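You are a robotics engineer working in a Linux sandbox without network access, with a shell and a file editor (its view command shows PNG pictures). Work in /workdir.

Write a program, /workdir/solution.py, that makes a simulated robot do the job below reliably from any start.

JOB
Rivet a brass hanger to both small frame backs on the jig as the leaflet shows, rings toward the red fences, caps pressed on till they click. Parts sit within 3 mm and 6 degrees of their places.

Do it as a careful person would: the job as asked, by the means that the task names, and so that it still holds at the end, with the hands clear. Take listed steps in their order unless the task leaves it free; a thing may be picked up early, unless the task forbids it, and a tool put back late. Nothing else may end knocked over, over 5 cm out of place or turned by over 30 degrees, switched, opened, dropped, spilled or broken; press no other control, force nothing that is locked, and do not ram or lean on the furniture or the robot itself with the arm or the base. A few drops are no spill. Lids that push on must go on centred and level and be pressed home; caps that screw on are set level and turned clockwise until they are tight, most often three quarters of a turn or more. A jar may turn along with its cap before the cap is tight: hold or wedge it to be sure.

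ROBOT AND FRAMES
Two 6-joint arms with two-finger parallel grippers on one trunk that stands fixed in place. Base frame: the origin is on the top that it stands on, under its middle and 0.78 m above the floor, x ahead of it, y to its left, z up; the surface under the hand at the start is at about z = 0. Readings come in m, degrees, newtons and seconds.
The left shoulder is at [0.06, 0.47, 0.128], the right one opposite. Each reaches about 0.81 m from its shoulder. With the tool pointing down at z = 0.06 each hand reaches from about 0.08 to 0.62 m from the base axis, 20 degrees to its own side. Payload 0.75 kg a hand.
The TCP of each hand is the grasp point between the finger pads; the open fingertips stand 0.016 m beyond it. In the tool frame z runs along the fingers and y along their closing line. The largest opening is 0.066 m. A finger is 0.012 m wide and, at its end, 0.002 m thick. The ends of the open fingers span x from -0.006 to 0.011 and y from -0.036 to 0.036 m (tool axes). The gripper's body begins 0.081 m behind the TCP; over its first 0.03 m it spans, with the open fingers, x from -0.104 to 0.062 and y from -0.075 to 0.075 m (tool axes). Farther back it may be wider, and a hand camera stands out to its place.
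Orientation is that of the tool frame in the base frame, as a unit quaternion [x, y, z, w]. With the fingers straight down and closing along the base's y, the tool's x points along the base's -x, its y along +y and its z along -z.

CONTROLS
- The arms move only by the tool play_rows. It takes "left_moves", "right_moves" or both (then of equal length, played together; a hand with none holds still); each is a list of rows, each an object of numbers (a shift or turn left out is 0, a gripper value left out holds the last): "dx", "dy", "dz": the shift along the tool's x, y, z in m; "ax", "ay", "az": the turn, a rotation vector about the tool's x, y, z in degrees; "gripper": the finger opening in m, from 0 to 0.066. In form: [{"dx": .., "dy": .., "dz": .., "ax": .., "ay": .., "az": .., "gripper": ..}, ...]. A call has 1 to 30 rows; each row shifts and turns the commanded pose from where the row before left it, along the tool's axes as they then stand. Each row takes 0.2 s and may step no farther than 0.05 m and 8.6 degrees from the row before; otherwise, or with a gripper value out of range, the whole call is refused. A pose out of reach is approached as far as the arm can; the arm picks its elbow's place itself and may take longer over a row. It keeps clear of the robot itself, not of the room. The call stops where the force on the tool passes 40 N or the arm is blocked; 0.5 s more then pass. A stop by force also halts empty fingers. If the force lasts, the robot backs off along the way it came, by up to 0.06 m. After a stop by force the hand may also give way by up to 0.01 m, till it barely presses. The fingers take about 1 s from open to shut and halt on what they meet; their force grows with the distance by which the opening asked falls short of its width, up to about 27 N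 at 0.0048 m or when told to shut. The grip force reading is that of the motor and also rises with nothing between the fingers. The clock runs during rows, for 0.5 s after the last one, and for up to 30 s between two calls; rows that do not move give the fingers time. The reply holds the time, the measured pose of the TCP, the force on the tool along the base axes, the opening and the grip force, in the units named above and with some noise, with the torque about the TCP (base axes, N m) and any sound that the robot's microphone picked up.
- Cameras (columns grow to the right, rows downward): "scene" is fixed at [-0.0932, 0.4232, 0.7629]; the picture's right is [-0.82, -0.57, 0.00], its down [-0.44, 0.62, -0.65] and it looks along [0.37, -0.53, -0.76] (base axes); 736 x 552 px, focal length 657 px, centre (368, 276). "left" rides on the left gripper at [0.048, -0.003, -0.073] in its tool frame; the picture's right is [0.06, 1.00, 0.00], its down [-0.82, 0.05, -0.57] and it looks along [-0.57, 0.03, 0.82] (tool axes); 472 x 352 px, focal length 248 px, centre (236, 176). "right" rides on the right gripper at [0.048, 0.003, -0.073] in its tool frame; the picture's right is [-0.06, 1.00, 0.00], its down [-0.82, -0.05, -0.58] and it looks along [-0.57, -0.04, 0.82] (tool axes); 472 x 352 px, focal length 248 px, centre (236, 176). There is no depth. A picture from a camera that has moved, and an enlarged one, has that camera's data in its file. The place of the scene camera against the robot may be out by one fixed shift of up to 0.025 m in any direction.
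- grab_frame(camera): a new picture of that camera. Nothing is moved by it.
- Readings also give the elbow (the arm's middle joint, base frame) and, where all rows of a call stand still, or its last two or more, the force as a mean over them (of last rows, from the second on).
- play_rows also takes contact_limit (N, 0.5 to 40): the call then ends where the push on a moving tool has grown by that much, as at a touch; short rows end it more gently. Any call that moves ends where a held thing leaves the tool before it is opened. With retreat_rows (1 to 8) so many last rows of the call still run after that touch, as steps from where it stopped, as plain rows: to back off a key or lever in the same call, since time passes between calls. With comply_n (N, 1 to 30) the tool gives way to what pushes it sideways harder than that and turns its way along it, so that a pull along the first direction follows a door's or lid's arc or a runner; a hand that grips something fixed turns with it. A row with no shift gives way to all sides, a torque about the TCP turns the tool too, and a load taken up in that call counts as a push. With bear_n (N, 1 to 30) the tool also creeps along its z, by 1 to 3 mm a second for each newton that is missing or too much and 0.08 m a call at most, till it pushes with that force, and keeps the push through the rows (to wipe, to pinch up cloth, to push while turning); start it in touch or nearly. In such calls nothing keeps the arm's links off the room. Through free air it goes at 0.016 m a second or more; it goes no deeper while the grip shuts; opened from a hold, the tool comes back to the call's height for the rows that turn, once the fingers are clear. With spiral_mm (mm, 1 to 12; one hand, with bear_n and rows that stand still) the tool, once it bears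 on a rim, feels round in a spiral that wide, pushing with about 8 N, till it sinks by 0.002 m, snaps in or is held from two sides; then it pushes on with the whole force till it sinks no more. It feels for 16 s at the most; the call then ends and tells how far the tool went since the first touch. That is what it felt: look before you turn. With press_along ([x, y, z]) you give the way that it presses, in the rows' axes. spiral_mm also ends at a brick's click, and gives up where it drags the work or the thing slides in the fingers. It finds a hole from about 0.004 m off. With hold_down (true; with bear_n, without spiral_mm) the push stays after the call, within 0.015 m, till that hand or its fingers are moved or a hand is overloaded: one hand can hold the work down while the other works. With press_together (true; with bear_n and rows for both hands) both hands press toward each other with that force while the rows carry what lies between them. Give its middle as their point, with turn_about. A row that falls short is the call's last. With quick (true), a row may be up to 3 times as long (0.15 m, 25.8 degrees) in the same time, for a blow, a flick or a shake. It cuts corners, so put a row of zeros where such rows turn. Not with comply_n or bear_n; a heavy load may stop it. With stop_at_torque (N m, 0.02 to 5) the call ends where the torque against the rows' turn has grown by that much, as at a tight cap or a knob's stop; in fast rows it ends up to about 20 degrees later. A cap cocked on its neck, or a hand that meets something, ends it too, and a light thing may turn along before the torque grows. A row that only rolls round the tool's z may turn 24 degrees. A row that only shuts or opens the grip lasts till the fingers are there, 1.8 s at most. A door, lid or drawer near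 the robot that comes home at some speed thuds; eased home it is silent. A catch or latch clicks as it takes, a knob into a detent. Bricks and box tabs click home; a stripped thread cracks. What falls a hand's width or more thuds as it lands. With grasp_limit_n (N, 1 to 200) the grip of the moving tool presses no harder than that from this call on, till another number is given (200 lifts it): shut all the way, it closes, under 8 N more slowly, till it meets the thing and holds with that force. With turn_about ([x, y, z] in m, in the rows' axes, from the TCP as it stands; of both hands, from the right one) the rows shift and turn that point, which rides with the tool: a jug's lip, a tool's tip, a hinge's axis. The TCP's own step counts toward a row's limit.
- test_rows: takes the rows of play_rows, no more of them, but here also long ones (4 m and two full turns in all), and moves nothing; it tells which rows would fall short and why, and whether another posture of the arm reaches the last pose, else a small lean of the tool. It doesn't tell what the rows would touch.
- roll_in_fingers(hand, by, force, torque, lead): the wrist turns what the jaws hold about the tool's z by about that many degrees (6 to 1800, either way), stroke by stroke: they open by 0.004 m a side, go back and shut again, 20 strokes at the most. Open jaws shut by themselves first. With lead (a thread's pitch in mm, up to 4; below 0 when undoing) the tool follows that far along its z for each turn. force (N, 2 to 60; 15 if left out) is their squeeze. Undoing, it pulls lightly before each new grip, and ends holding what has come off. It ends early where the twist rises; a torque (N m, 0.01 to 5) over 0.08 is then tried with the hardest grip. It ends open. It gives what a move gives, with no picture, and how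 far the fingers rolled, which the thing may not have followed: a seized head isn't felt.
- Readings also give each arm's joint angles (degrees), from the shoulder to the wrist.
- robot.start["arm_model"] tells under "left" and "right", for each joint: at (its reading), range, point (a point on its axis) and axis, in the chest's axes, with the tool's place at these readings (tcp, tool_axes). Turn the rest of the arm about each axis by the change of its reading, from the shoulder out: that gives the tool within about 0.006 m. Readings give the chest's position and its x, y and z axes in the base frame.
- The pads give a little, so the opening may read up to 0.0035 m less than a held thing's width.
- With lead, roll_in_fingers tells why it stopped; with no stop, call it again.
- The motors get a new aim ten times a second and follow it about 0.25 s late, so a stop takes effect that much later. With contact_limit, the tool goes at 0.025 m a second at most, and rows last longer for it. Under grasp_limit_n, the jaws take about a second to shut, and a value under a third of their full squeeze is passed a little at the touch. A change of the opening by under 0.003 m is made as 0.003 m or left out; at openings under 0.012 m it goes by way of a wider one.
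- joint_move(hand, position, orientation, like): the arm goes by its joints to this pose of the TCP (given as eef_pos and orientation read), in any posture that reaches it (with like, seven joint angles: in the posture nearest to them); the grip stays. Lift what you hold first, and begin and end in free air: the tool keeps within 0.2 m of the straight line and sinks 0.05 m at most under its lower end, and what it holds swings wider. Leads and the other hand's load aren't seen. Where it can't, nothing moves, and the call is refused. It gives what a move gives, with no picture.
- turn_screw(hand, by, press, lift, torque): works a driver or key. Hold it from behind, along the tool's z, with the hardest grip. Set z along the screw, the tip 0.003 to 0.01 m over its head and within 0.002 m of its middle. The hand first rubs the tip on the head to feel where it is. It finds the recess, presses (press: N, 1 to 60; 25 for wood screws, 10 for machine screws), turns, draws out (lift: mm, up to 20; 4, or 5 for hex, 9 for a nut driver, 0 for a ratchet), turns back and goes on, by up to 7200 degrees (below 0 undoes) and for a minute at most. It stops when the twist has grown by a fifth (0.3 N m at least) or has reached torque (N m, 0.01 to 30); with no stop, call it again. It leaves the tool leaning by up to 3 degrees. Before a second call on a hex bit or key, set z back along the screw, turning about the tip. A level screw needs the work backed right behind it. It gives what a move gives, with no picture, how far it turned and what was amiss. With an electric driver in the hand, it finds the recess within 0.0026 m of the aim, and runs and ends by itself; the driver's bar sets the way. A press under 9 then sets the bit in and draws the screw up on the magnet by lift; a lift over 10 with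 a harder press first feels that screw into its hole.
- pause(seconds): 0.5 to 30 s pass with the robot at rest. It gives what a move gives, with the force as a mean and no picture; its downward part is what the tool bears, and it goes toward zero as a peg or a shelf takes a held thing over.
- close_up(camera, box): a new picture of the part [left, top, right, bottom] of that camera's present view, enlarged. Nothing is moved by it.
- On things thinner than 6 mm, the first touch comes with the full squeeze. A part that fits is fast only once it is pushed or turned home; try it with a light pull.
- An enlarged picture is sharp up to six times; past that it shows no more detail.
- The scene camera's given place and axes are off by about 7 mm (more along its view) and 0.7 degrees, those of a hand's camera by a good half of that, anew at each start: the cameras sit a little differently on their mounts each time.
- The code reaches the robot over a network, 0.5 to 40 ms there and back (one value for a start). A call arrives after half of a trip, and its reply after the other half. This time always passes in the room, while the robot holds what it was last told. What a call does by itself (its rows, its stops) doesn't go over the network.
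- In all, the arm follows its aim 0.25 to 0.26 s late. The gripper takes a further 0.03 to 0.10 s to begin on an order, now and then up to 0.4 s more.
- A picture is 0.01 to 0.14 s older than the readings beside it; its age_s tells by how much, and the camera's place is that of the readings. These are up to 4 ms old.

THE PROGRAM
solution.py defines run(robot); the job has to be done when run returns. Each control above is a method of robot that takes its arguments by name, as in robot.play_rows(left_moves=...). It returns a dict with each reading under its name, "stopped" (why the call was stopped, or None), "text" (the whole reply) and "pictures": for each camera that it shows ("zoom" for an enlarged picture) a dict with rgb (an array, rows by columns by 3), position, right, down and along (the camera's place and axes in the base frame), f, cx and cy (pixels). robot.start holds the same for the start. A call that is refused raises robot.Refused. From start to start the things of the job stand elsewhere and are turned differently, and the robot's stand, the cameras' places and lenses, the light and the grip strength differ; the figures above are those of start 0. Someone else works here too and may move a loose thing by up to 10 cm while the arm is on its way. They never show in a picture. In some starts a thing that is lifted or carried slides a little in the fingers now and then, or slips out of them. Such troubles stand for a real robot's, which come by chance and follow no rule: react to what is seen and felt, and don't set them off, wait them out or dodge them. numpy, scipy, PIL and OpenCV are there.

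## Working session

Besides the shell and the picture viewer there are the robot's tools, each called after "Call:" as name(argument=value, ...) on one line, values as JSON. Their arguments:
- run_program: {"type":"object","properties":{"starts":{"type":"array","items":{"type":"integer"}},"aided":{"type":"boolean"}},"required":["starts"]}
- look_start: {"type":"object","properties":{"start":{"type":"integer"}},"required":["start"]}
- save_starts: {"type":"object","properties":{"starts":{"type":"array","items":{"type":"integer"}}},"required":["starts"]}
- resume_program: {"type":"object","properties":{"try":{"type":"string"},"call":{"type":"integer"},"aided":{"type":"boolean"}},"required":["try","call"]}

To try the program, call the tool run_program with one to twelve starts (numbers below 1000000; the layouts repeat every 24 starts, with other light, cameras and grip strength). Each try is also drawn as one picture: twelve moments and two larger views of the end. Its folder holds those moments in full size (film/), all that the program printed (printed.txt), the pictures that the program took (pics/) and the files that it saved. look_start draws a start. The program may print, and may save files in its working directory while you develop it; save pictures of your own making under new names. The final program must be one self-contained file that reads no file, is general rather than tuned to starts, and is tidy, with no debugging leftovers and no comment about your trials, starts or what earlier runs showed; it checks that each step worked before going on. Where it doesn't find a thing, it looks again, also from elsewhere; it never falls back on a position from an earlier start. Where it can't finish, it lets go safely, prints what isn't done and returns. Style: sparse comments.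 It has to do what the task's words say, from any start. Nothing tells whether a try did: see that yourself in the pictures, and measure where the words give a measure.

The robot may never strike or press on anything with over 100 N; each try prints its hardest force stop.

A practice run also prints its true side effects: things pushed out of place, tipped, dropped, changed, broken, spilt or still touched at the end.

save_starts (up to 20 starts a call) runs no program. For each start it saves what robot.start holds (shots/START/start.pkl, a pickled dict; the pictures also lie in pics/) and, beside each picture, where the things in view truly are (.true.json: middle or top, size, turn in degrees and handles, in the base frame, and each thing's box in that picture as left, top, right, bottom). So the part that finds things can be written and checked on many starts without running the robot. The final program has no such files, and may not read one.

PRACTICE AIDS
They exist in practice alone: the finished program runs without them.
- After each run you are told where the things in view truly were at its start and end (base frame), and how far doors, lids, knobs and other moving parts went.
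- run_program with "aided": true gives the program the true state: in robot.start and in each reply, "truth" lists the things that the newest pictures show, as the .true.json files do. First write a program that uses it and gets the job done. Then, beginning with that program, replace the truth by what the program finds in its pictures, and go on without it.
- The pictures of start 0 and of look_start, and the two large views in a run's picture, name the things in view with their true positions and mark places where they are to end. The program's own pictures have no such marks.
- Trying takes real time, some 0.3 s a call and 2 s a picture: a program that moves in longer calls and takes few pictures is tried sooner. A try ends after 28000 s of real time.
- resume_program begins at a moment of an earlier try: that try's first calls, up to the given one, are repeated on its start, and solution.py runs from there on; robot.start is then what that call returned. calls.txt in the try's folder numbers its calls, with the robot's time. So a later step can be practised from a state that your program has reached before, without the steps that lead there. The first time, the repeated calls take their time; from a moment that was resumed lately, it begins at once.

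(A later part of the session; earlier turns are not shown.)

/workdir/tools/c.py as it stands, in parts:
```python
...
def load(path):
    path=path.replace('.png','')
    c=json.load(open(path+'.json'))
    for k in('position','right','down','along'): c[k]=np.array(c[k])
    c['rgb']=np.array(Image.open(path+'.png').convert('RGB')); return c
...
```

```bash
cd /workdir; cat dev/shapes.py dev/small.py
```

```text
class Turned:
    """A part with a round outline. Its rims are radius and height in mm, and whether the rim is sharp."""

    def __init__(self, name, rims, waist, lying, topples):
        self.name, self.lying, self.topples = name, lying, topples
        self.profile, self.sharp = np.array(rims)[:, :2] / 1000, [rim[2] for rim in rims]
        self.middle, self.radius, self.grain = vec(0, 0, self.profile[[0, -1], 1].mean()), 0.011, 1.7e-4
        self.waist = self.profile[waist:waist + 2]
        self.rims = [circle(vec(0, 0, z), r, 2 * int(4 + 3000 * r)) for r, z in self.profile]
        self.points = np.vstack(self.rims)[:, :3]

    def edges(self, T, eye):
        """The sharp rims in sight and the silhouette."""
        rows = [np.column_stack([rim, np.full(len(rim), sharp)]) for rim, sharp in zip(self.rims, self.sharp)]
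        eye = apply(inv(T), eye)
        rho, toward = np.hypot(*eye[:2]), np.arctan2(eye[1], eye[0])
        for (r0, z0), (r1, z1) in zip(self.profile, self.profile[1:]):
            ratio = (r0 + (eye[2] - z0) * (r1 - r0) / (z1 - z0)) / rho if z1 - z0 > 0.0012 else 1
            for a in (toward + np.arccos(ratio), toward - np.arccos(ratio)) if abs(ratio) < 0.999 else ():
                out = vec(np.cos(a), np.sin(a), 0)
                side = segment(r0 * out + z0 * Z, r1 * out + z1 * Z, 0.001 * np.linalg.norm(eye) / rho)
                rows.append(np.column_stack([side, np.ones(len(side))]))
        M = np.vstack(rows)
        steps = np.outer((1, -1), np.geomspace(3e-4, 0.016, 12))[..., None, None]
        ray = M[:, :3] + steps * unit(eye - M[:, :3])
        within = np.interp(ray[..., 2], *self.profile.T[::-1], -1, -1) - np.hypot(ray[..., 0], ray[..., 1])
        before, behind = within.max(1) > 3e-5
        return carried(T, M[~before & (~behind | (M[:, 9] > 0)), :9])

    def rests(self):
        """The poses in which it can lie at the origin."""
        tilts = [(self.lying, a) for a in range(0, 360, 10)] + [(0, 0)] + [(180, 0)] * (self.lying == 90)
        return [self.resting(turn(Z, a) @ turn(Y, tilt)) for tilt, a in tilts]

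    def resting(self, R):
        return pose(R, -R @ self.middle * (1, 1, 0) - (self.points @ R[2]).min() * Z)


class Ring:
    """A round edge, such as the rim of a pocket."""

    middle, radius, grain = np.zeros(3), 0.011, 1.7e-4

    def __init__(self, name, radius):
        self.name, self.rim = name, circle(np.zeros(3), radius, int(12 + 6000 * radius))

    def edges(self, T, eye):
        return carried(T, self.rim)


class Back:
    """A frame back: the origin is the middle of its underside, x points to the end with the hole."""

    name, middle, radius, grain = "frame back", vec(0, 0, 0.003), 0.1, 5e-4
    half, hole = vec(0.09, 0.05, 0.0015), vec(POCKET_X, 0, 0.003)
    points = box_points(-half, half, 0.012) + 0.0015 * Z

    def edges(self, T, eye):
        eye, corners = apply(inv(T), eye), [self.half * c for c in ((-1, -1, 0), (1, -1, 0), (1, 1, 0), (-1, 1, 0))]
        rows = []
        for a, b in zip(corners, corners[1:] + corners):
            top = 0.003 * Z * (np.cross(b - a, eye - a)[2] > 0)
            rows.append(segment(a + top, b + top, 0.004))
        return carried(T, np.vstack(rows))


class Hanger:
    """A hanger: the origin is under the middle of its hole, x points to the ring."""

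    name, middle, radius, grain = "hanger", vec(0.017, 0, 0.002), 0.026, 2e-4
    points = box_points(vec(-0.009, -0.014, 0), vec(0.043, 0.014, 0.006), 0.007)

    def __init__(self):
        end = circle(0.0015 * Z, 0.009, 48)
        self.tab = np.vstack([circle(0.0015 * Z, 0.00363, 24), end[end[:, 0] < 0]]
                             + [segment((0, y, 0.0015), (0.017, y, 0.0015), 0.0012) for y in (-0.009, 0.009)])
        ring = vec((23.4, -13.1, 3), (31.3, -13.1, 3), (40.1, -7.2, 3), (42, 0, 3)) / 1000
        ring = np.vstack([ring, ring[-2::-1] * (1, -1, 1)])
        self.rods = [(vec(0.021, -0.008, 0.003), vec(0.021, 0.008, 0.003), 0.003)]
        self.rods += [(a, b, 0.00115) for a, b in zip(ring, ring[1:])]

    def edges(self, T, eye):
        eye, rows = apply(inv(T), eye), [self.tab]
        for a, b, radius in self.rods:
            out = radius * unit(np.cross(b - a, eye - a))
            rows += [segment(a + side, b + side, 0.0022) for side in (out, -out)]
        return carried(T, np.vstack(rows))

    def rests(self):
        return [tip_at(turn(Z, a), np.zeros(3), self.middle * (1, 1, 0)) for a in range(0, 360, 6)]


RIVET = Turned("rivet", [(6.1, 0, 1), (7, 0.7, 0), (7, 1.7, 1), (3, 1.7, 1), (3, 12.8, 0), (1.9, 14.5, 1)], 3, 110, 40)
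CAP = Turned("cap", [(3.35, 0, 1), (7.1, 0, 1), (7.1, 7.6, 0), (5.95, 9.4, 1), (3, 10, 0)], 1, 90, 35)
STUB = Turned("rivet's tip", [(3, -7.5, 0), (3, -1.7, 0), (1.9, 0, 1)], 0, 90, 0)
POCKET, HOLE, CROWN = Ring("pocket", POCKET_R), Ring("hole", 0.0038), Ring("rivet's end", 0.0019)
BACK, HANGER = Back(), Hanger()


def shrunk(view, k):
    small = copy.copy(view)
    small.size = np.round(view.size * min(1, k))
    k = small.size[0] / view.size[0]
    small.f, small.c = view.f * k, (view.c + 0.5) * k - 0.5
    small.rgb = cv2.resize(view.rgb, tuple(small.size.astype(int)), interpolation=cv2.INTER_AREA)
    return small


def edge_field(view):
    """Sharp edges as vectors of their doubled angle; soft shading and shadows drop out."""
    image = cv2.GaussianBlur(view.rgb, (0, 0), 0.7)
    gx, gy = (cv2.Sobel(image, cv2.CV_32F, *d) / 8 for d in ((1, 0), (0, 1)))
    power = (gx * gx + gy * gy).sum(2) + 1e-6
    ridge = np.maximum(np.sqrt(power) - cv2.GaussianBlur(np.sqrt(power), (0, 0), 2.5), 0) ** 2
    weight = ridge / (ridge + 1 + 2 * np.percentile(power, 25)) * view.clear(1) / power
    return np.dstack([(gx * gx - gy * gy).sum(2), (2 * gx * gy).sum(2)]) * weight[..., None]


def field_of(view, grain, blur):
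    """The view with its edge field in place of colours, at no finer than grain pixels a radian."""
    field = shrunk(view, grain / view.f)
    field.rgb = cv2.GaussianBlur(edge_field(field), (0, 0), blur)
    return field


def agreement(field, shape, T):
    uv, n, _ = outline(field, shape.edges(T, field.T[:3, 3]))
    seen = field.inside(uv) * sample(field.clear(1), uv)
    return (sample(field.rgb, uv) * doubled(n)).sum(1) @ seen / max(seen.sum(), 0.4 * len(seen))


def doubled(n):
    return np.column_stack([n[:, 0] ** 2 - n[:, 1] ** 2, 2 * n.prod(1)]).astype(np.float32)


def match(view, shape, guesses, span):
    """Each guessed pose shifted level, by up to span, to where it follows the edges best; best first."""
    coarse = 2.6 * shape.grain
    grain = np.median([apply(inv(view.T), T[:3, 3])[2] for T in guesses]) / coarse
    field = field_of(view, 2 * grain, 0.5)
    field.rgb = cv2.GaussianBlur(field.rgb, (0, 0), 0.6 * field.f / grain)
    field = shrunk(field, grain / field.f)
    n, found = int(span / coarse * min(1, field.f / grain)) + 1, []
    padded = np.pad(field.rgb, ((2 * n + 1,) * 2,) * 2 + ((0, 0),))
    windows = np.lib.stride_tricks.sliding_window_view(padded, (2 * n + 1,) * 2, (0, 1))
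    for T in guesses:
        uv, normal, _ = outline(field, shape.edges(T, view.T[:3, 3]))
        u, v = np.clip(np.round(uv).astype(int) + n + 1, 0, np.array(windows.shape[1::-1]) - 1).T
        score = np.tensordot(doubled(normal), windows[v, u], 2) / len(u)
        C = apply(T, shape.middle)
        shift = np.array(np.unravel_index(score.argmax(), score.shape))[::-1] - n
        found.append((score.max(), shifted(T, field.on_level(field.project(C) + shift, C[2]) - C)))
    return sorted(found, key=lambda f: -f[0])


def refine(view, shape, T, spread, reaches):
    """Fit a part's pose to a picture; spread is how far it may shift and turn about its middle."""
    C = apply(T, shape.middle)
    change = lambda x: pose(np.eye(3), C) @ nudge(x) @ pose(np.eye(3), -C)
    for stage in (reaches[:-2], reaches[-2:]):
        edges = shape.edges(T, view.T[:3, 3])
        T = change(fit_edges([view], lambda x, v: carried(change(x), edges), spread, stage)[0]) @ T
    return T


def recognise(view, shape, guesses, span, spread=(0.002, 0.002, 0.003, 0.03, 0.03, 0.15)):
    """The best fitting pose near the guesses, and how well it agrees with the picture (0 to 1)."""
    rough = match(view, shape, guesses, span)
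    view = shrunk(view, apply(inv(view.T), rough[0][1][:3, 3])[2] / shape.grain / view.f)
    field = field_of(view, view.f, 0.7)
    fits = [refine(view, shape, T, spread, (4, 3, 2, 2)) for _, T in rough[:8]]
    return max(((agreement(field, shape, T), T) for T in fits), key=lambda f: f[0])


LEVEL = (0.002, 0.002, 0.0001, 1e-5, 1e-5, 1e-5)
FLAT = (0.003, 0.003, 0.0001, 0.002, 0.002, 0.1)
FREE = (0.003, 0.003, 0.003, 0.1, 0.1, 0.1)


def tilt(T):
    return np.degrees(np.arccos(np.clip(T[2, 2], -1, 1)))


def lies(T):
    return abs(T[2, 2]) < 0.7


def heading(v):
    return np.degrees(np.arctan2(v[1], v[0]))


def spot(*P):
    return pose(np.eye(3), P)


def watch(arm, shape, T, span, spread=FLAT):
    view = arm.zoom(apply(T, shape.middle), 1.1 * shape.radius + span)
    score, T = recognise(view, shape, [T], span, spread)
    keep_view("watch", view, (shape.name, T, score))
    return score, T


def look_from(room, arm, P, reach, yaws=(-40, -90, 0, 90, -140, 45), leans=(0, 20, 40)):
    for lean, yaw in itertools.product(leans, yaws):
        T = aimed(arm, facing(arm.sign * yaw, lean), P, reach)
        if room.in_sight((T @ arm.mount)[:3, 3], P[None] + 0.002 * Z)[0] and room.visit(arm, T):
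            return
    raise Trouble(f"the {arm.side} hand finds no place to look from")


def strain(room, arm, T, width, margin):
    """How awkward a pose is for precise work, 0 at best; None where it will not do."""
    free = room.hand_room(T, width, floor=False)
    q = arm.posture(T) if free > margin else None
    if q is None or q[2] < 0.6 or arm.solve(shifted(T, 0.035 * Z), q) is None or room.arm_room(arm, q) < 0.005:
        return None
    intrusion = -min(distance(apply(T, finger_points(width)), s).min() for s in room.clutter)
    return (max(0, 1 - free / 0.008) ** 2 * 3 + max(0, 1 - q[2]) * 2 + max(0, q[2] - 2.5) * 5 + max(0, 0.6 - q[4]) * 2
            + 0.05 * abs(q[5]) + 15 * max(0, intrusion))


def endwise(T, R):
    return abs(T[:3, 2] @ R[:, 1]) > 0.7


def slant(T, R):
    return np.degrees(np.arccos(np.clip(-R[:, 2] @ T[:3, 2], -1, 1)))


def waist_of(shape, T, R):
    """The two rims between which fingers with axes R hold a part; a rivet is taken by its head from that side."""
    return shape.profile[1:3] if shape is RIVET and slant(T, R) > 132 else shape.waist


def girth(shape, T, R):
    return 0.018 if shape is HANGER else shape.profile[-1, 1] if endwise(T, R) else 2 * waist_of(shape, T, R)[0, 0]


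def pinch(shape, T, R):
    """The tool pose with axes R whose fingertips best cover the waist of a part at T, and how well (0 to 1)."""
    if shape is HANGER:
        return tip_at(R, apply(T, (0.011, 0, -0.0025 * (abs(T[2, 3] - POST_Z) < 0.003)))), 1
    (radius, s0), (_, s1) = waist_of(shape, T, R)
    P = apply(T, shape.points)
    waist = apply(T, np.outer(np.linspace(s0, s1, 12), Z))
    wider = P[np.hypot(*shape.points[:, :2].T) > radius + 0.001][:0 if endwise(T, R) else None]
    lowest = P[:, 2].min() + (0.0025 if not lies(T) else 0 if len(wider) else 0.0015) + 0.005 * abs(R[2, 0])
    ahead, heights = np.meshgrid(np.arange(-0.008, 0.0081, 0.0005), lowest + np.arange(0, 0.006, 0.0005))
    tips = waist.mean(0) * (1, 1, 0) + np.outer(ahead, np.cross(R[:, 1], Z)) + np.outer(heights, Z)

    def depth(points):
        x, _, z = np.moveaxis((points - tips[:, None]) @ R, -1, 0)
        return np.minimum(-z, 0.005 - 0.36 * z - np.abs(x))

    cover = np.sqrt(np.clip(depth(waist) / 0.006, 0, 1)).mean(1)
    if len(wider):
        cover *= depth(wider).max(1) < -0.0022
    return tip_at(R, tips[cover.argmax()]), cover.max()


def grasps(room, arm, shape, T):
    """Ways to take a part, with their cost; one that is not upright is taken so that the wrist can right it."""
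    if shape is HANGER:
        ways = itertools.product([heading(T[:3, 0])], range(-20, 21, 10))
    elif lies(T):
        ways = itertools.product(heading(T[:3, 2]) + vec(0, 180, -15, 15, 165, 195, 90, -90), range(-45, 46, 5))
    else:
        ways = itertools.product(range(0, 360, 15), (-45, -35, -25, -12, 0, 12, 25, 35, 45))
    for R in itertools.starmap(facing, ways):
        G, cover = pinch(shape, T, R)
        eye = (shifted(G, 0.01 * Z) @ arm.mount)[:3, 3]
        if cover > 0.15 and room.in_sight(eye, apply(T, shape.middle)[None])[0]:
            cost = strain(room, arm, G, girth(shape, T, R) + SPARE, 0.0015)
            if cost is not None:
                yield cost + slant(T, R) / 30 + max(0, 0.5 - cover) * 4 + 8 * abs(R[:, 1] @ T[:3, 2]), arm, R


def in_hand(arm, shape, H):
    """The pose of the held part in the tool's frame, as it is seen now."""
    view = arm.zoom(apply(arm.tool() @ H, shape.middle), 1.1 * shape.radius + 0.004)
    score, T = recognise(view, shape, [arm.tool() @ H], 0.004, LEVEL)
    keep_view("watch", view, (shape.name, T, score))
    log("in hand", round(score, 2), "width", arm.width, gap(H, inv(arm.tool()) @ T)[:3] * 1e3)
    if arm.width < 0.003:
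        raise Trouble(f"the {shape.name} is not in the hand")
    return inv(arm.tool()) @ T if score > 0.25 else H


def pick(room, shape, T, arms):
    """Take a small part; gives the arm and the part's pose in the tool's frame."""
    options = sorted((o for arm in arms for o in grasps(room, arm, shape, T)), key=lambda o: o[0])
    for _, arm, R in options[:12]:
        G, width = pinch(shape, T, R)[0], girth(shape, T, R)
        room.park(room.other(arm))
        if room.reach(arm, shifted(G, 0.022 * Z), G, grip=width + SPARE):
            break
    else:
        raise Trouble(f"the {shape.name} is out of reach")
    score, seen = watch(arm, shape, T, 0.006)
    log("pick", arm.side, shape.name, round(tilt(T)), round(heading(-R[:, 0])), round(180 - tilt(pose(R, Z))), endwise(T, R), "seen", round(score, 2), gap(T, seen)[:3] * 1e3)
    if score < 0.2:
        raise Trouble(f"the {shape.name} is no longer where it was")
    if lies(T) or shape is HANGER:
        R = turn(Z, np.degrees(gap(T, seen)[5])) @ R
    G = pinch(shape, seen, R)[0]
    at = arm.poise(G, TIP, 0.004, 8e-4)
    on_floor = abs(apply(G, TIP)[2] - room.level(apply(G, TIP))) < 0.001 + 0.005 * abs(R[2, 0])
    arm.follow([at(0.002), at(-0.0012 * on_floor)], free=False)
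    log("at", gap(G, arm.tool())[:3] * 1e3)
    if abs(arm.grip(0, 15) + 0.001 - width) > 0.002:
        release(arm)
        raise Trouble(f"the fingers missed the {shape.name}")
    H = inv(arm.tool()) @ seen
    across = H[:3, 1 if shape is HANGER else 2]
    wanted = np.sign(across[1]) * Y if shape is HANGER or endwise(T, R) else unit(across * (1, 0, 1))
    waist = 0.011 * X if shape is HANGER else waist_of(shape, T, R)[:, 1].mean() * Z
    H = tip_at(rot(np.cross(across, wanted)) @ H[:3, :3], apply(H, waist) * (1, 0, 1), waist)
    H = in_hand(arm, shape, H)
    arm.load = apply(H, shape.points[::3])
    arm.move(shifted(arm.tool(), 0.025 * Z), 0.01)
    return arm, in_hand(arm, shape, H)


def release(arm):
    arm.grip(min(OPEN, arm.width + SPARE))
    arm.load = None
    arm.move(shifted(arm.tool(), 0.022 * Z), 0.008)


def upright_hold(room, arm, shape, H, P):
    """The tool axes that stand a held part upright at P with the least strain."""
    level = rot(np.cross(H[:3, 2], Z) * np.radians(tilt(H)) / max(1e-9, np.hypot(*H[:2, 2])))
    holds = [H[:3, :3].T] if shape is HANGER else [turn(Z, yaw) @ level for yaw in range(0, 360, 15)]
    options = [(strain(room, arm, tip_at(R, P, H[:3, 3]), arm.width + SPARE, 0.0003), R) for R in holds if R[2, 2] < -0.6]
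    return min((o for o in options if o[0] is not None), key=lambda o: o[0], default=(None, None))[1]


def set_aright(room, arm, shape, H, spots):
    """Put a held part down as nearly upright as the wrist allows, or else lying so that the next grip can right it."""
    options, width = [], arm.width + SPARE
    for P, yaw, lean in itertools.product(spots, range(0, 360, 15), range(-60, 61, 10)):
        R = facing(yaw, lean)
        T = pose(R, np.zeros(3)) @ H
        stands = tilt(T) < shape.topples
        if not stands and abs(tilt(T) - shape.lying) > 25:
            continue
        low = min(apply(T, shape.points)[:, 2].min(), (finger_points(width) @ R[2]).min())
        G = pose(R, P + (0.0008 - low) * Z - apply(T, shape.middle) * (1, 1, 0))
        rest = shifted(shape.resting(np.eye(3) if stands else turn(Z, heading(T[:3, 2])) @ turn(Y, shape.lying)), P)
        cost = strain(room, arm, G, width, 0.0003)
        if cost is not None and not stands:
            again = [strain(room, arm, pinch(shape, rest, facing(heading(T[:3, 2]) + a, b))[0], width, 0.0003)
                     for a, b in ((0, -40), (180, 40))]
            cost += 8 + min([5] + [more for more in again if more is not None])
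        if cost is not None:
            options.append((cost + abs(tilt(T) - tilt(rest)) / 15, G, rest))
    for _, G, rest in sorted(options, key=lambda o: o[0])[:12]:
        if room.reach(arm, shifted(G, 0.015 * Z), G):
            break
    else:
        raise Trouble(f"no way to turn the {shape.name} over")
    at = arm.poise(G, TIP, 0.003, 0.001)
    arm.follow([at(0.001), at(0)], free=False)
    log("aright", round(tilt(arm.tool() @ H)), rest[:3, 3], gap(G, arm.tool())[:3] * 1e3)
    release(arm)
    return rest


def set_on(room, arm, shape, H, R, mark, T, depth):
    """Find a mark near T and lower a held part along its axis, to some depth below it; gives the mark's pose."""
    aside = unit(R[:, 0] * (1, 1, 0)) * (0.017 if shape is HANGER else 0.013)
    room.travel(arm, tip_at(R, T[:3, 3] + 0.018 * Z - aside, H[:3, 3]))
    score, seen = watch(arm, mark, T, 0.004, LEVEL)
    log("target", round(score, 2), gap(T, seen)[:3] * 1e3)
    if score < 0.25:
        raise Trouble(f"the {mark.name} is not to be seen")
    origin, P = in_hand(arm, shape, H)[:3, 3], seen[:3, 3]
    arm.move(tip_at(R, P + 0.009 * Z, origin), 0.01)
    for _ in range(3):
        at = arm.poise(tip_at(R, P, origin), origin, 0.002, 5e-4)
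        arm.follow([at(-h) for h in np.linspace(0, depth, 4)], free=False)
        off = apply(arm.tool(), origin) - P
        log("down", off * 1e3, arm.force)
        if np.hypot(*off[:2]) < 0.0012 and off[2] < -0.2 * depth:
            break
    return seen
```

```bash
cd /workdir; cat dev/backs.py dev/job.py dev/x6.py dev/search.py
```

```text
def slab(T):
    return shifted(T, -0.001 * Z), BACK.half + 0.0025 * Z


def see_back(room, arm, y):
    """The pose of the back that lies about y, told end for end by its hole."""
    look_from(room, arm, vec(0, y, BACK_Z), 0.27, (-90, -60, 90))
    view = arm.look()
    guesses = [pose(turn(Z, a), P) for a in range(0, 180, 4) for P in patch(-0.02, 0.02, y - 0.02, y + 0.02, ANVIL_Z, 0.015)]
    score, T = recognise(view, BACK, guesses, 0.008, FLAT)
    keep_view("watch", view, ("frame back", T, score))
    ends = [T, T @ pose(turn(Z, 180), np.zeros(3))]
    holes = [watch(arm, HOLE, E @ spot(*BACK.hole), 0.002, LEVEL)[0] for E in ends]
    T = ends[np.argmax(holes)]
    log("back", round(score, 2), np.round(holes, 2), T[:3, 3] * 1e3, round(heading(T[:3, 0]), 1))
    if score < 0.3 or max(holes) < 0.25:
        raise Trouble("the frame back is not to be seen")
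    return T


def swing_back(room, arm, T, goal, angle):
    """Turn a back on its stand: one finger pins it near the middle while the other pushes its long edge."""
    way, middle, plans = np.sign(angle), apply(T, BACK.middle), []
    for finger, side in itertools.product((1, -1), (0, 180)):
        first, poses = heading(T[:3, 0]) + side - 48 * way, []
        for t in np.linspace(0, 1, 4 + int(abs(angle) / 6)):
            about = turn(Z, first + t * (1.08 * angle + 6 * way))
            pin = middle + t * (goal - middle) + 0.013 * about @ X - 0.005 * Z
            poses.append(tip_at(about @ turn(Y, 4.5) @ facing(90 * finger), pin, TIP + finger * 0.034 * Y))
        path = [arm.posture(poses[0])]
        for P in poses:
            path.append(None if path[-1] is None else arm.solve(P, path[-1]))
        if path[-1] is not None:
            drift = turn(Z, heading(T[:3, 0]) + side + angle / 2) @ Y * angle * 1.5e-4
            cost = np.linalg.norm(middle + drift - goal) + 0.001 * np.abs(np.array(path)[:, 5]).max()
            plans.append((cost, poses[0], path[1:]))
    for _, first, path in sorted(plans, key=lambda p: p[0]):
        if room.reach(arm, shifted(first, 0.025 * Z), first, grip=OPEN):
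            arm.move(shifted(first, 0.009 * Z), 0.01)
            arm.follow(arm.line(first, 0.003) + path[1:], free=False)
            log("turned", round(angle), gap(arm.tool(path[-1]), arm.tool())[:3] * 1e3, arm.force)
            return arm.move(shifted(arm.tool(), 0.025 * Z), 0.008)
    raise Trouble("the frame back cannot be turned round")


def square_back(room, arm):
    """Have the back on this arm's stand lie with its hole toward the fences; gives its pose."""
    y = arm.sign * STAND_Y
    for _ in range(9):
        T = see_back(room, arm, y)
        room.loose["back", arm.sign] = slab(T)
        angle = 2 * arm.sign - heading(T[:3, 0])
        if abs(angle) < 6 and -0.015 < T[0, 3] < 0.005 and abs(T[1, 3] - y) < 0.012:
            return T
        swing_back(room, arm, T, vec(-0.004, y + 0.003 * arm.sign, BACK_Z), angle / np.ceil(abs(angle) / 65 + 1e-9))
    raise Trouble("the frame back will not lie square")


def edge_grips(room, arm, T, y):
    """Level grips on the near end of a back that also serve over the anvil at y, the best first."""
    options = []
    for across, yaw, roll in itertools.product((-0.032, -0.016, 0, 0.016, 0.032), range(-35, 36, 5), (-90, 90)):
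        G = tip_at(facing(yaw, 83, roll), vec(-0.07, across, 0.026))
        lever, free = abs(np.cross(apply(G, TIP), G[:3, 2])[2]), 0.012
        for place, back in itertools.product((spot(0, y, ANVIL_Z), T), (0.04, 0)) if lever < 0.03 else ():
            at = place @ shifted(G, -back * G[:3, 2])
            q = arm.posture(at)
            free = -1 if q is None else min(free, room.arm_room(arm, q), room.body_room(at))
            if free < 0.003:
                break
        else:
            options += [(0.2 * lever + 3e-5 * abs(yaw) - free, T @ G)] * int(lever < 0.03)
    return [G for _, G in sorted(options, key=lambda o: o[0])]


def take_back(room, arm, T, y):
    """Pinch the overhanging end of a back and lift it; gives the pose it should have in the tool's frame."""
    for G in edge_grips(room, arm, T, y):
        before = shifted(G, -0.04 * G[:3, 2] - 0.005 * Z)
        if room.reach(arm, shifted(before, 0.03 * Z), before, G, grip=OPEN):
            break
    else:
        raise Trouble("the end of the frame back is out of reach")
    arm.follow(arm.line(before, 0.01))
    arm.move(G, 0.01)
    log("in", gap(G, arm.tool())[:3] * 1e3, np.degrees(gap(G, arm.tool())[3:]), np.degrees(arm.q), apply(inv(T) @ G, TIP) * 1e3)
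    if arm.grip(0) < 0.001:
        raise Trouble("the fingers missed the frame back")
    tips = apply(arm.tool(), TIP)
    R = turn(unit(np.cross(Z, G[:3, 2])), 7) @ T[:3, :3]
    H = inv(arm.tool()) @ tip_at(R, tips, apply(inv(T), tips) * (1, 1, 0) + 0.0015 * Z)
    del room.loose["back", arm.sign]
    arm.load = apply(H, BACK.points)
    arm.move(shifted(arm.tool(), 0.02 * Z), 0.01)
    return H


def over_rivet(room, H, tip):
    """The tool pose that has a held back's hole at a rivet's tip, sloping no more than keeps the hand off the bench."""
    for slope in np.arange(6, 20, 0.5):
        if room.body_room(tip_at(turn(Y, slope), tip * (1, 1, 0) + ANVIL_Z * Z, vec(POCKET_X, 0, 0.05 * np.radians(-slope)))
                          @ inv(H)) > 0.008:
            break
    return tip_at(turn(Y, slope), tip, BACK.hole) @ inv(H)


def see_held_back(arm, watcher, H, span):
    view = watcher.look()
    score, T = recognise(view, BACK, [arm.tool() @ H @ pose(turn(Z, a), np.zeros(3)) for a in range(-12, 13, 2)], span, FREE)
    keep_view("watch", view, ("frame back", T, score))
    sharp, hole = watch(watcher, HOLE, T @ spot(*BACK.hole), 0.003, LEVEL)
    log("held", round(score, 2), round(sharp, 2), gap(arm.tool() @ H, T)[:3] * 1e3, np.degrees(rotvec(T[:3, :3])), "hole", (hole[:3, 3] - apply(T, BACK.hole)) * 1e3, hole[:3, 3] * 1e3)
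    if score < 0.4 or sharp < 0.25:
        raise Trouble("the frame back is not seen in the hand")
    return inv(arm.tool()) @ tip_at(T[:3, :3], hole[:3, 3], BACK.hole)


def lay_back(room, arm, watcher, H, tip):
    """Thread a held back on to a rivet, guided by the other hand's camera."""
    room.travel(arm, shifted(over_rivet(room, H, tip), 0.018 * Z))
    for span in (0.015, 0.005):
        H = see_held_back(arm, watcher, H, span)
        arm.move(shifted(over_rivet(room, H, tip), 0.011 * Z), 0.01)
    for _ in range(4):
        hole = apply(H, BACK.hole)
        at = arm.poise(shifted(over_rivet(room, H, tip), 0.003 * Z), hole, 0.002, 5e-4, 1)
        arm.follow([at(0), at(-0.0025), at(-0.005)], free=False)
        score, stub = watch(watcher, CROWN, spot(*tip), 0.002, LEVEL)
        sharp, seen = watch(watcher, HOLE, arm.tool() @ H @ spot(*BACK.hole), 0.004, LEVEL)
        log("down", (apply(arm.tool(), hole) - tip) * 1e3, "stub", round(score, 2), (stub[:3, 3] - tip) * 1e3, "hole", round(sharp, 2), (seen[:3, 3] - tip) * 1e3, "tips", apply(arm.tool(), TIP) * 1e3)
        if score > 0.3 and np.hypot(*gap(stub, seen)[:2]) < 0.0015:
            break
        arm.move(shifted(arm.tool(), 0.012 * Z), 0.006)
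        H = see_held_back(arm, watcher, H, 0.005)
    else:
        raise Trouble("the frame back does not go over the rivet")
    arm.grip(OPEN)
    arm.load = None
    clear = shifted(arm.tool(), min(0, 0.074 - apply(arm.tool(), TIP)[2]) * Z)
    arm.move(shifted(clear, -0.04 * clear[:3, 2] - 0.005 * Z), 0.01)
    arm.move(shifted(arm.tool(), 0.03 * Z), 0.01)


def station(side, z):
    return spot(POCKET_X, side * ANVIL_Y, z)


def turning_spots(room, side):
    """Level places on the stands and anvils within reach of a hand that can serve this side."""
    P = np.array([(x, y, 0) for x, y in ((0, STAND_Y), (-0.025, ANVIL_Y), (-0.025, -ANVIL_Y), (0, -STAND_Y))])
    P[:, 2] = room.level(P)
    return P[int(side < 0):]


def fetch(room, finder, shape, side, P):
    """Get a small part into a hand that can stand it upright at P; gives the arm, its pose there and the tool's axes."""
    T = finder.find(shape, side)
    for _ in range(5):
        near = [arm for arm in room.arms if arm.sign == side and side * T[1, 3] > -0.1]
        arm, H = pick(room, shape, T, near or room.arms)
        R = upright_hold(room, arm, shape, H, P)
        if R is not None:
            return arm, H, R
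        T = set_aright(room, arm, shape, H, turning_spots(room, side))
        score, T = recognise(arm.zoom(T[:3, 3], 0.025), shape, [shifted(rest, T[:3, 3] * (1, 1, 0) + room.level(T[:3, 3]) * Z) for rest in shape.rests()], 0.012, FLAT)
        log("rest", round(score, 2), round(tilt(T)), T[:3, 3] * 1e3)
    raise Trouble(f"the {shape.name} will not stand upright")


def fit_rivet(room, finder, side):
    rim = station(side, ANVIL_Z)
    arm, H, R = fetch(room, finder, RIVET, side, rim[:3, 3])
    rim = set_on(room, arm, RIVET, H, R, POCKET, rim, 0.003)
    release(arm)
    score, T = watch(arm, RIVET, shifted(rim, -0.002 * Z), 0.003, (0.002, 0.002, 0.001, 0.15, 0.15, 1e-5))
    log("after", round(score, 2), gap(rim, T)[:3] * 1e3, round(tilt(T), 1))


def fit_back(room, finder, side):
    arm, watcher = room.arms[::side]
    room.park(watcher)
    T = square_back(room, arm)
    room.park(arm)
    look_from(room, watcher, vec(0.01, side * ANVIL_Y, TIP_Z), 0.24, (-90, -60, -120))
    score, tip = watch(watcher, STUB, station(side, TIP_Z), 0.003, LEVEL)
    log("tip", round(score, 2), tip[:3, 3] * 1e3)
    lay_back(room, arm, watcher, take_back(room, arm, T, side * ANVIL_Y), tip[:3, 3])
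    room.loose["back", side] = slab(spot(0, side * ANVIL_Y, ANVIL_Z))
    score, tip = watch(watcher, STUB, tip, 0.003, LEVEL)
    sharp, T = recognise(watcher.look(), BACK, [spot(0, side * ANVIL_Y, ANVIL_Z)], 0.005, FREE)
    log("after", round(score, 2), tip[:3, 3] * 1e3, round(sharp, 2), T[:3, 3] * 1e3, np.degrees(rotvec(T[:3, :3])))
    room.park(watcher)


def fit_hanger(room, finder, side):
    arm = room.arms[side < 0]
    room.park(room.other(arm))
    look_from(room, arm, vec(0, side * POST_Y, 0.03), 0.16)
    score, T = watch(arm, HANGER, spot(PEG_X, side * POST_Y, POST_Z), 0.005)
    log("hanger", round(score, 2), T[:3, 3] * 1e3, heading(T[:3, 0]))
    del room.loose["hanger", side]
    arm, H = pick(room, HANGER, T, [arm])
    tip = station(side, TIP_Z)
    R = upright_hold(room, arm, HANGER, H, tip[:3, 3])
    tip = set_on(room, arm, HANGER, H, R, STUB, tip, 0.0062)
    release(arm)
    score, T = watch(arm, HANGER, shifted(tip, (BACK_Z - TIP_Z) * Z), 0.003, FREE)
    log("after", round(score, 2), gap(tip, T)[:3] * 1e3, np.degrees(rotvec(T[:3, :3])))


def fit_cap(room, finder, side):
    tip = station(side, TIP_Z)
    arm, H, R = fetch(room, finder, CAP, side, tip[:3, 3] - 0.006 * Z)
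    clicks = arm.clicks
    tip = set_on(room, arm, CAP, H, R, STUB, tip, 0.007)
    log("clicks", arm.clicks - clicks)
    release(arm)
    score, T = watch(arm, CAP, shifted(tip, -0.006 * Z), 0.003, FREE)
    log("after", round(score, 2), gap(tip, T)[:3] * 1e3, round(tilt(T), 1))
    top = apply(T, (0, 0, 0.01))
    R = min((facing(yaw) for yaw in range(0, 360, 45)), key=lambda R: strain(room, arm, tip_at(R, top), 0, 0) or 99)
    room.travel(arm, tip_at(R, top + 0.015 * Z), grip=0)
    at = arm.poise(tip_at(R, top), TIP, 0.002, 6e-4)
    arm.follow([at(0), at(-0.002)], free=False)
    for force in (8, 14, 20, 26, 32, 36):
        stop = arm.press(TIP, force)
        log("press", force, stop, (apply(arm.tool(), TIP) - top) * 1e3, arm.force, arm.clicks - clicks)
        if arm.clicks > clicks:
            log(arm.reply["text"][-200:])
            break
    arm.move(shifted(arm.tool(), 0.025 * Z), 0.008)
    arm.grip(0.04)
    score, T = watch(arm, CAP, shifted(tip, -0.008 * Z), 0.003, FREE)
    log("after", round(score, 2), gap(tip, T)[:3] * 1e3, round(tilt(T), 1))


class Cheat:
    def __init__(self, robot, room):
        self.robot, self.room = robot, room

    def find(self, shape, side):
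        name = {"rivet": "press rivet", "cap": "rivet cap"}[shape.name]
        room = self.room
        for k in range(3):
            things = [P for o, P in true_things(self.robot, name) if P[2] < 0.04]
            log("known", np.array(things) * 1e3)
            for P in sorted(things, key=lambda P: -side * P[1]):
                arm = room.arms[int(P[1] < 0)]
                room.park(room.other(arm))
                look_from(room, arm, P, 0.2)
                A = P * (1, 1, 0) + (0.012 if P[2] > 0.012 else 0 if P[2] > 0.003 else -0.007) * Z
                score, T = recognise(arm.zoom(P, 0.02), shape, [shifted(r, A) for r in shape.rests()], 0.01, FLAT)
                log("found", round(score, 2), T[:3, 3] * 1e3, round(tilt(T)))
                if any(np.linalg.norm(np.array(o["centre"]) - np.array(self.robot.start["truth"][0]["centre"]) * 0 - P - JIG[0]) < 0.005 for o in self.robot.truth if o["name"] == name):
                    return T
                for key in [key for key, o in KNOWN.items() if o["name"] == name and np.linalg.norm(o["centre"] - JIG[0] - P) < 0.005]:
                    del KNOWN[key]
            arm = room.arms[side < 0]
            room.park(room.other(arm))
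            look_from(room, arm, vec(0.13, side * (0.15 + 0.1 * k), 0.05), 0.25, (-90, 90, -140, 180, 0))
            arm.look()
        raise Trouble("not found")


JIG = []
def run(robot):
    robot = Recorder(robot)
    JIG.append(np.array([o for o in robot.start["truth"] if o["name"] == "riveting jig"][0]["centre"]) * (1, 1, 0))
    room = prepare(robot)
    for s in (-1, 1):
        room.loose["back", s] = slab(spot(0, s * STAND_Y, ANVIL_Z))
        room.loose["hanger", s] = block((-0.027, s * POST_Y - 0.015, 0.02), (0.026, s * POST_Y + 0.015, 0.03))
    finder = Cheat(robot, room)
    for step in (fit_rivet, fit_back, fit_hanger, fit_cap):
        for side in (1, -1):
            log("-----", step.__name__, side)
            try:
                step(room, finder, side)
            except Exception:
                log(traceback.format_exc())
                if step is not fit_cap:
                    return
    for arm in room.arms:
        room.park(arm)


class Survey:
    """Looks over the bench bit by bit, always where most of the likely places are still unseen."""

    def __init__(self, room, likely):
        self.room = room
        P = patch(-0.27, 0.27, -0.49, 0.49, 0, 0.0125)
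        P[:, 2] = room.level(P) + 0.005
        self.cells = P[P[:, 2] < 0.07]
        self.weight = likely(self.cells) * np.where(self.cells[:, 2] < 0.02, 1, 0.1)
        self.barred = set()

    def covered(self, arm, camera, sight):
        C = apply(inv(camera), self.cells)
        u, v = (arm.lens.pixel(C) / arm.lens.size).T
        return sight & (np.abs(u - 0.5) < 0.47) & (v > 0.04) & (v < np.where(np.abs(u - 0.5) < 0.13, 0.46, 0.31))

    def next(self, arm):
        options = []
        for eye in patch(-0.2, 0.16, -0.4, 0.4, 0.26, 0.055):
            if arm.sign * eye[1] < -0.06:
                continue
            away = np.linalg.norm((self.cells - eye)[:, :2], axis=1)
            sight = (away < 0.2) & self.room.in_sight(eye, self.cells)
            for yaw in range(0, 360, 45):
                for lean in (-10, 10):
                    T = pose(facing(yaw, lean), eye - facing(yaw, lean) @ arm.mount[:3, 3])
                    key = (arm.side, *eye, yaw, lean)
                    if key not in self.barred:
                        options.append((self.weight @ self.covered(arm, T @ arm.mount, sight), key, T, sight))
        for _, key, T, sight in sorted(options, key=lambda o: -o[0]):
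            self.barred.add(key)
            q = arm.posture(T)
            if q is not None and self.room.room(arm, q) > 0.025 and self.room.route(arm, T) is not None:
                self.room.travel(arm, T, grip=OPEN)
                self.weight[self.covered(arm, arm.tool() @ arm.mount, sight)] *= 0.02
                w, h = arm.lens.size / 2
                return [arm.enlarge((x, 0, x + w * 1.06, h * 1.06)) for x in (0, w * 0.94)]
        raise Trouble(f"the {arm.side} hand has nowhere left to look from")
```

View /workdir/start0/pics/000_scene.png

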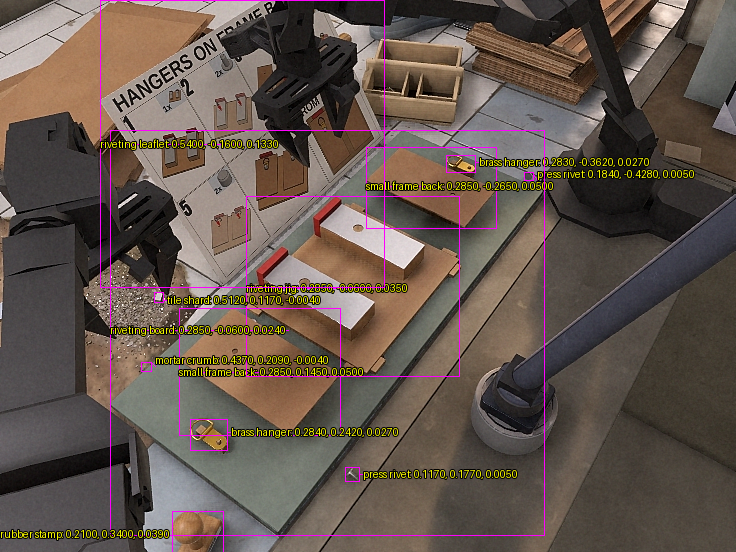

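```bash
cd /workdir; cat tools/lib.py tools/lg.sh tools/watch.py; cat /tmp/r.py; python3 - <<'E'
import pickle
f=open('runs/020_start2/record.pkl','rb')
R=[]
try:
    while True: R.append(pickle.load(f))
except EOFError: pass
print(len(R))
for i in range(350,360):
    n,k,r=R[i]
    print(i,n,[x for x in r.keys() if not x.startswith(('left','right','chest'))], r.get('stopped'))
    print('   ',r['text'][:120].replace('\n','|'),'...',r['text'][-300:].replace('\n','|'))
import re,collections
c=collections.Counter()
for n,k,r in R[1:]:
    for l in r['text'].split('\n'):
        c[re.sub(r'[-\d.]+','#',l)[:110]]+=1
for l,n in c.most_common(): print(n,l)
E
```

```text
import os,pickle,json,sys
from PIL import Image
for f in os.environ.get('MODS','geo const arm vis').split():
    exec(compile(open(f'/workdir/dev/{f}.py').read(),f'/workdir/dev/{f}.py','exec'))
np.set_printoptions(precision=2, suppress=True, linewidth=200)
log=print
def loadpic(path):
    path=path.replace('.png','')
    c=json.load(open(path+'.json')); c['rgb']=np.array(Image.open(path+'.png').convert('RGB')); return c
def draw(view,Ms,scale=1,cols=((0,255,255),(255,0,255),(255,255,0),(0,255,0))):
    im=cv2.resize(view.rgb.astype(np.uint8),None,fx=scale,fy=scale,interpolation=cv2.INTER_CUBIC)
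    for M,col in zip(Ms,cols*9):
        for u in view.project(np.atleast_2d(M)[:,:3]):
            if abs(u).max()<1e4: cv2.circle(im,tuple((((u+.5)*scale-.5)*16).round().astype(int)),12,col,-1,cv2.LINE_AA,4)
    return im
def sheet(ims,out='/tmp/a.png',cols=3,w=None):
    if w: ims=[cv2.resize(i,(w,int(i.shape[0]*w/i.shape[1])),interpolation=cv2.INTER_AREA) for i in ims]
    H=max(i.shape[0] for i in ims);W=max(i.shape[1] for i in ims)
    M=np.zeros((H*((len(ims)+cols-1)//cols),W*cols,3),np.uint8)
    for k,i in enumerate(ims): M[k//cols*H:k//cols*H+i.shape[0],k%cols*W:k%cols*W+i.shape[1]]=i
    Image.fromarray(M).save(out)
def unpickle(path):
    out=[]
    with open(path,'rb') as f:
        while True:
            try: out.append(pickle.load(f))
            except EOFError: return out
def kept(run,name): return [(n,t) for n,k,t in unpickle(f'/workdir/runs/{run}/kept.pkl') if k==name]
_P={}
def picfile(run,n):
    import glob
    if run not in _P:
        R=unpickle(f'/workdir/runs/{run}/record.pkl')
        calls=[i for i in range(1,len(R)) if R[i][2].get('pictures')]
        files=[f for f in sorted(glob.glob(f'/workdir/runs/{run}/pics/*.png'),key=lambda f:int(f.split('/')[-1].split('_')[0])) if '/000_' not in f]
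        if len(files)!=len(calls): print('mismatch',len(files),len(calls))
        _P[run]=dict(zip(calls,files))
    return _P[run][n]
def kview(run,n,d):
    v=View.__new__(View); v.__dict__.update(d)
    v.rgb=np.array(Image.open(picfile(run,n)).convert('RGB'),np.float32) if d['rgb'] is None else cv2.imdecode(d['rgb'],1).astype(np.float32); return v
def offline(s,jx=None):
    class Rb: start=pickle.load(open(f'/workdir/shots/{s}/start.pkl','rb'))
    room=Room([Arm(Rb,'left'),Arm(Rb,'right')])
    for a in room.arms:
        a.base=pose(np.eye(3),(-(jx or (0.335 if s in(7,9,12,19) else 0.285)),0.06,0))
        a.q=a.posture(a.base @ pose(facing(0), (0.26, a.sign * 0.41, 0.22)))
    return room
keep=lambda *a:None
keep_view=keep
#!/bin/bash
r=$1; shift
for s in "$@"; do echo "== $s"; grep -v "sight \|resync\|offsets\|skip\|^  File\|^    \|^Traceback\|^$" /workdir/runs/${r}_start$s/log.txt | cut -c1-200; done
import os; os.environ['MODS']=os.environ.get('MODS','geo const arm vis plan shapes small backs')
exec(open('/workdir/tools/lib.py').read())
S={getattr(v,'name',None):v for v in list(globals().values()) if hasattr(v,'edges') and not isinstance(v,type)}
ims=[]
for a in sys.argv[1:]:
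    run,*rng=a.split(':'); lo,hi=(map(int,rng) if rng else (0,9999))
    for n,k,t in unpickle(f'/workdir/runs/{run}/kept.pkl'):
        if k in('watch','side') and lo<=n<=hi:
            d,e=t; v=kview(run,n,d); name,T,sc=e or (0,0,0)
            im=draw(v,[(S[name] if name in S else Ring(name)).edges(T,v.T[:3,3])] if e else [],1)
            cv2.putText(im,f'{run[4:]} {n} {sc:.2f}',(5,20),0,.7,(255,255,255),2); ims.append(im)
print(len(ims)); sheet(ims[:20],cols=4,w=440)
import sys,pickle,re
exec(open('/workdir/tools/lib.py').read())
R=unpickle(f'/workdir/runs/{sys.argv[1]}/record.pkl')
for i in map(int,sys.argv[2:]):
    n,k,r=R[i]; print(i,n,{a:(b if not isinstance(b,list) else len(b)) for a,b in k.items()},r['stopped']); print('   ',r['text'][r['text'].find('chest axes'):][60:600].replace('\n',' | '))
420
350 play_rows ['stopped', 'text', 'clock', 'truth', 'pictures'] None
    clock: 603.2|left_eef_pos: [0.3267, 0.001, 0.0823]|left_orientation: [0.381, 0.924, -0.006, 0.004]|left_force: [-4.7, 7. ... 0.0282|right_grip_force: 0.0|right_joint angles: [15.6, -29.4, 0.0, 119.5, -0.7, 91.6, 16.6]|right_elbow: [-0.0323, -0.496, 0.4189]|left joints allow a turn about the tool's z of: [190.0, -160.0]|chest position: [0.0001, 0.0001, 0.1281]|chest axes: [[1.0, 0.0, 0.0], [0.0, 1.0, 0.0], [0.0, 0.0, 1.0]]
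351 play_rows ['stopped', 'text', 'clock', 'truth', 'pictures'] None
    clock: 604.9|left_eef_pos: [0.3274, -0.0002, 0.0821]|left_orientation: [0.381, 0.925, -0.007, 0.002]|left_force: [-4.1,  ... 0.0282|right_grip_force: 0.1|right_joint angles: [15.6, -29.4, 0.0, 119.5, -0.7, 91.6, 16.6]|right_elbow: [-0.0323, -0.496, 0.4189]|left joints allow a turn about the tool's z of: [190.0, -160.0]|chest position: [0.0001, 0.0001, 0.1281]|chest axes: [[1.0, 0.0, 0.0], [0.0, 1.0, 0.0], [0.0, 0.0, 1.0]]
352 play_rows ['stopped', 'text', 'clock', 'truth', 'pictures'] None
    clock: 606.5|left_eef_pos: [0.3278, -0.0003, 0.0804]|left_orientation: [0.381, 0.925, 0.0, 0.002]|left_force: [-5.0, 8.6 ... 0.0282|right_grip_force: 0.0|right_joint angles: [15.6, -29.5, 0.0, 119.5, -0.7, 91.6, 16.6]|right_elbow: [-0.0323, -0.496, 0.4189]|left joints allow a turn about the tool's z of: [190.0, -160.0]|chest position: [0.0001, 0.0001, 0.1281]|chest axes: [[1.0, 0.0, 0.0], [0.0, 1.0, 0.0], [0.0, 0.0, 1.0]]
353 play_rows ['stopped', 'text', 'clock', 'truth', 'pictures'] None
    clock: 607.8|left_eef_pos: [0.3277, -0.0002, 0.0803]|left_orientation: [0.381, 0.925, 0.0, 0.002]|left_force: [-3.8, 6.4 ... right_grip_force: 0.2|right_joint angles: [15.6, -29.5, 0.0, 119.5, -0.7, 91.6, 16.6]|right_elbow: [-0.0323, -0.496, 0.4189]|left joints allow a turn about the tool's z of: [190.0, -160.0]|chest position: [0.0001, 0.0001, 0.1281]|chest axes: [[1.0, 0.0, 0.0001], [0.0, 1.0, 0.0], [-0.0001, 0.0, 1.0]]
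354 play_rows ['stopped', 'text', 'clock', 'truth', 'pictures'] None
    clock: 609.1|left_eef_pos: [0.3273, 0.0003, 0.08]|left_orientation: [0.381, 0.925, 0.0, 0.003]|left_force: [0.2, -1.0, 1 ... right_grip_force: 0.0|right_joint angles: [15.6, -29.5, 0.0, 119.5, -0.7, 91.6, 16.6]|right_elbow: [-0.0323, -0.496, 0.4189]|left joints allow a turn about the tool's z of: [190.0, -160.0]|chest position: [0.0001, 0.0001, 0.1281]|chest axes: [[1.0, 0.0, 0.0001], [0.0, 1.0, 0.0], [-0.0001, 0.0, 1.0]]
355 play_rows ['stopped', 'text', 'clock', 'heard', 'truth', 'pictures'] None
    clock: 610.5|left_eef_pos: [0.327, 0.0006, 0.0789]|left_orientation: [0.381, 0.925, 0.0, 0.002]|left_force: [-1.1, 1.8,  ... orce: 0.0|right_joint angles: [15.6, -29.5, 0.0, 119.5, -0.7, 91.6, 16.6]|right_elbow: [-0.0323, -0.496, 0.4189]|left joints allow a turn about the tool's z of: [190.0, -160.0]|chest position: [0.0001, 0.0001, 0.1281]|chest axes: [[1.0, 0.0, 0.0002], [0.0, 1.0, 0.0], [-0.0002, 0.0, 1.0]]|heard: snap
356 play_rows ['stopped', 'text', 'clock', 'truth', 'pictures'] None
    clock: 611.8|left_eef_pos: [0.3269, 0.0007, 0.0789]|left_orientation: [0.381, 0.925, 0.0, 0.003]|left_force: [2.1, -1.2, ... right_grip_force: 0.1|right_joint angles: [15.6, -29.5, 0.0, 119.5, -0.7, 91.6, 16.6]|right_elbow: [-0.0323, -0.496, 0.4189]|left joints allow a turn about the tool's z of: [190.0, -160.0]|chest position: [0.0001, 0.0001, 0.1281]|chest axes: [[1.0, 0.0, 0.0003], [0.0, 1.0, 0.0], [-0.0003, 0.0, 1.0]]
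357 play_rows ['stopped', 'text', 'clock', 'truth', 'pictures'] None
    clock: 613.1|left_eef_pos: [0.3268, 0.0008, 0.0788]|left_orientation: [0.381, 0.924, -0.002, 0.005]|left_force: [6.4, -9 ... right_grip_force: 0.1|right_joint angles: [15.6, -29.5, 0.0, 119.5, -0.7, 91.6, 16.6]|right_elbow: [-0.0323, -0.496, 0.4189]|left joints allow a turn about the tool's z of: [190.0, -160.0]|chest position: [0.0001, 0.0001, 0.1281]|chest axes: [[1.0, 0.0, 0.0004], [0.0, 1.0, 0.0], [-0.0004, 0.0, 1.0]]
358 play_rows ['stopped', 'text', 'clock', 'stops so far', 'stopped in row 3 (left hand)', 'truth', 'pictures'] stopped in row 3 (left hand): the force on the tool passed its limit at 41 N (the readings are from after the stop); the commanded pose is now the measured one
    clock: 614.0|left_eef_pos: [0.326, 0.0006, 0.0802]|left_orientation: [0.381, 0.924, -0.002, 0.005]|left_force: [-5.2, 7. ... hest position: [0.0001, 0.0001, 0.1281]|chest axes: [[1.0, 0.0, 0.0], [0.0, 1.0, 0.0], [0.0, 0.0, 1.0]]|stops so far: 1, the hardest at 41 N|stopped in row 3 (left hand): the force on the tool passed its limit at 41 N (the readings are from after the stop); the commanded pose is now the measured one
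359 play_rows ['stopped', 'text', 'clock', 'stops so far', 'truth', 'pictures'] None
    clock: 616.0|left_eef_pos: [0.3256, 0.0015, 0.0992]|left_orientation: [0.381, 0.925, 0.0, 0.001]|left_force: [1.2, -1.9, ... int angles: [15.6, -29.5, 0.0, 119.5, -0.7, 91.6, 16.6]|right_elbow: [-0.0323, -0.496, 0.4189]|left joints allow a turn about the tool's z of: [190.0, -160.0]|chest position: [0.0001, 0.0001, 0.1281]|chest axes: [[1.0, 0.0, 0.0], [0.0, 1.0, 0.0], [0.0, 0.0, 1.0]]|stops so far: 1, the hardest at 41 N
260 clock: #
260 left_eef_pos: [#, #, #]
260 left_orientation: [#, #, #, #]
260 left_force: [#, #, #]
260 left_moment: [#, #, #]
260 left_gripper_width: #
260 left_grip_force: #
260 left_joint angles: [#, #, #, #, #, #, #]
260 left_elbow: [#, #, #]
260 right_eef_pos: [#, #, #]
260 right_orientation: [#, #, #, #]
260 right_force: [#, #, #]
260 right_moment: [#, #, #]
260 right_gripper_width: #
260 right_grip_force: #
260 right_joint angles: [#, #, #, #, #, #, #]
260 right_elbow: [#, #, #]
260 chest position: [#, #, #]
260 chest axes: [[#, #, #], [#, #, #], [#, #, #]]
248 left_mean force: [#, #, #]
248 right_mean force: [#, #, #]
131 left joints allow a turn about the tool's z of: [#, #]
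129 right joints allow a turn about the tool's z of: [#, #]
66 # times; it has an f, cx and cy of its own
65 every row is in reach
47 stops so far: #, the hardest at # N
28 taken
2 heard: snap
1 stopped in row # (left hand): the force on the tool passed its limit at # N (the readings are from after the s
1 stopped in row # (right hand): the force on the tool passed its limit at # N (the readings are from after the 
```

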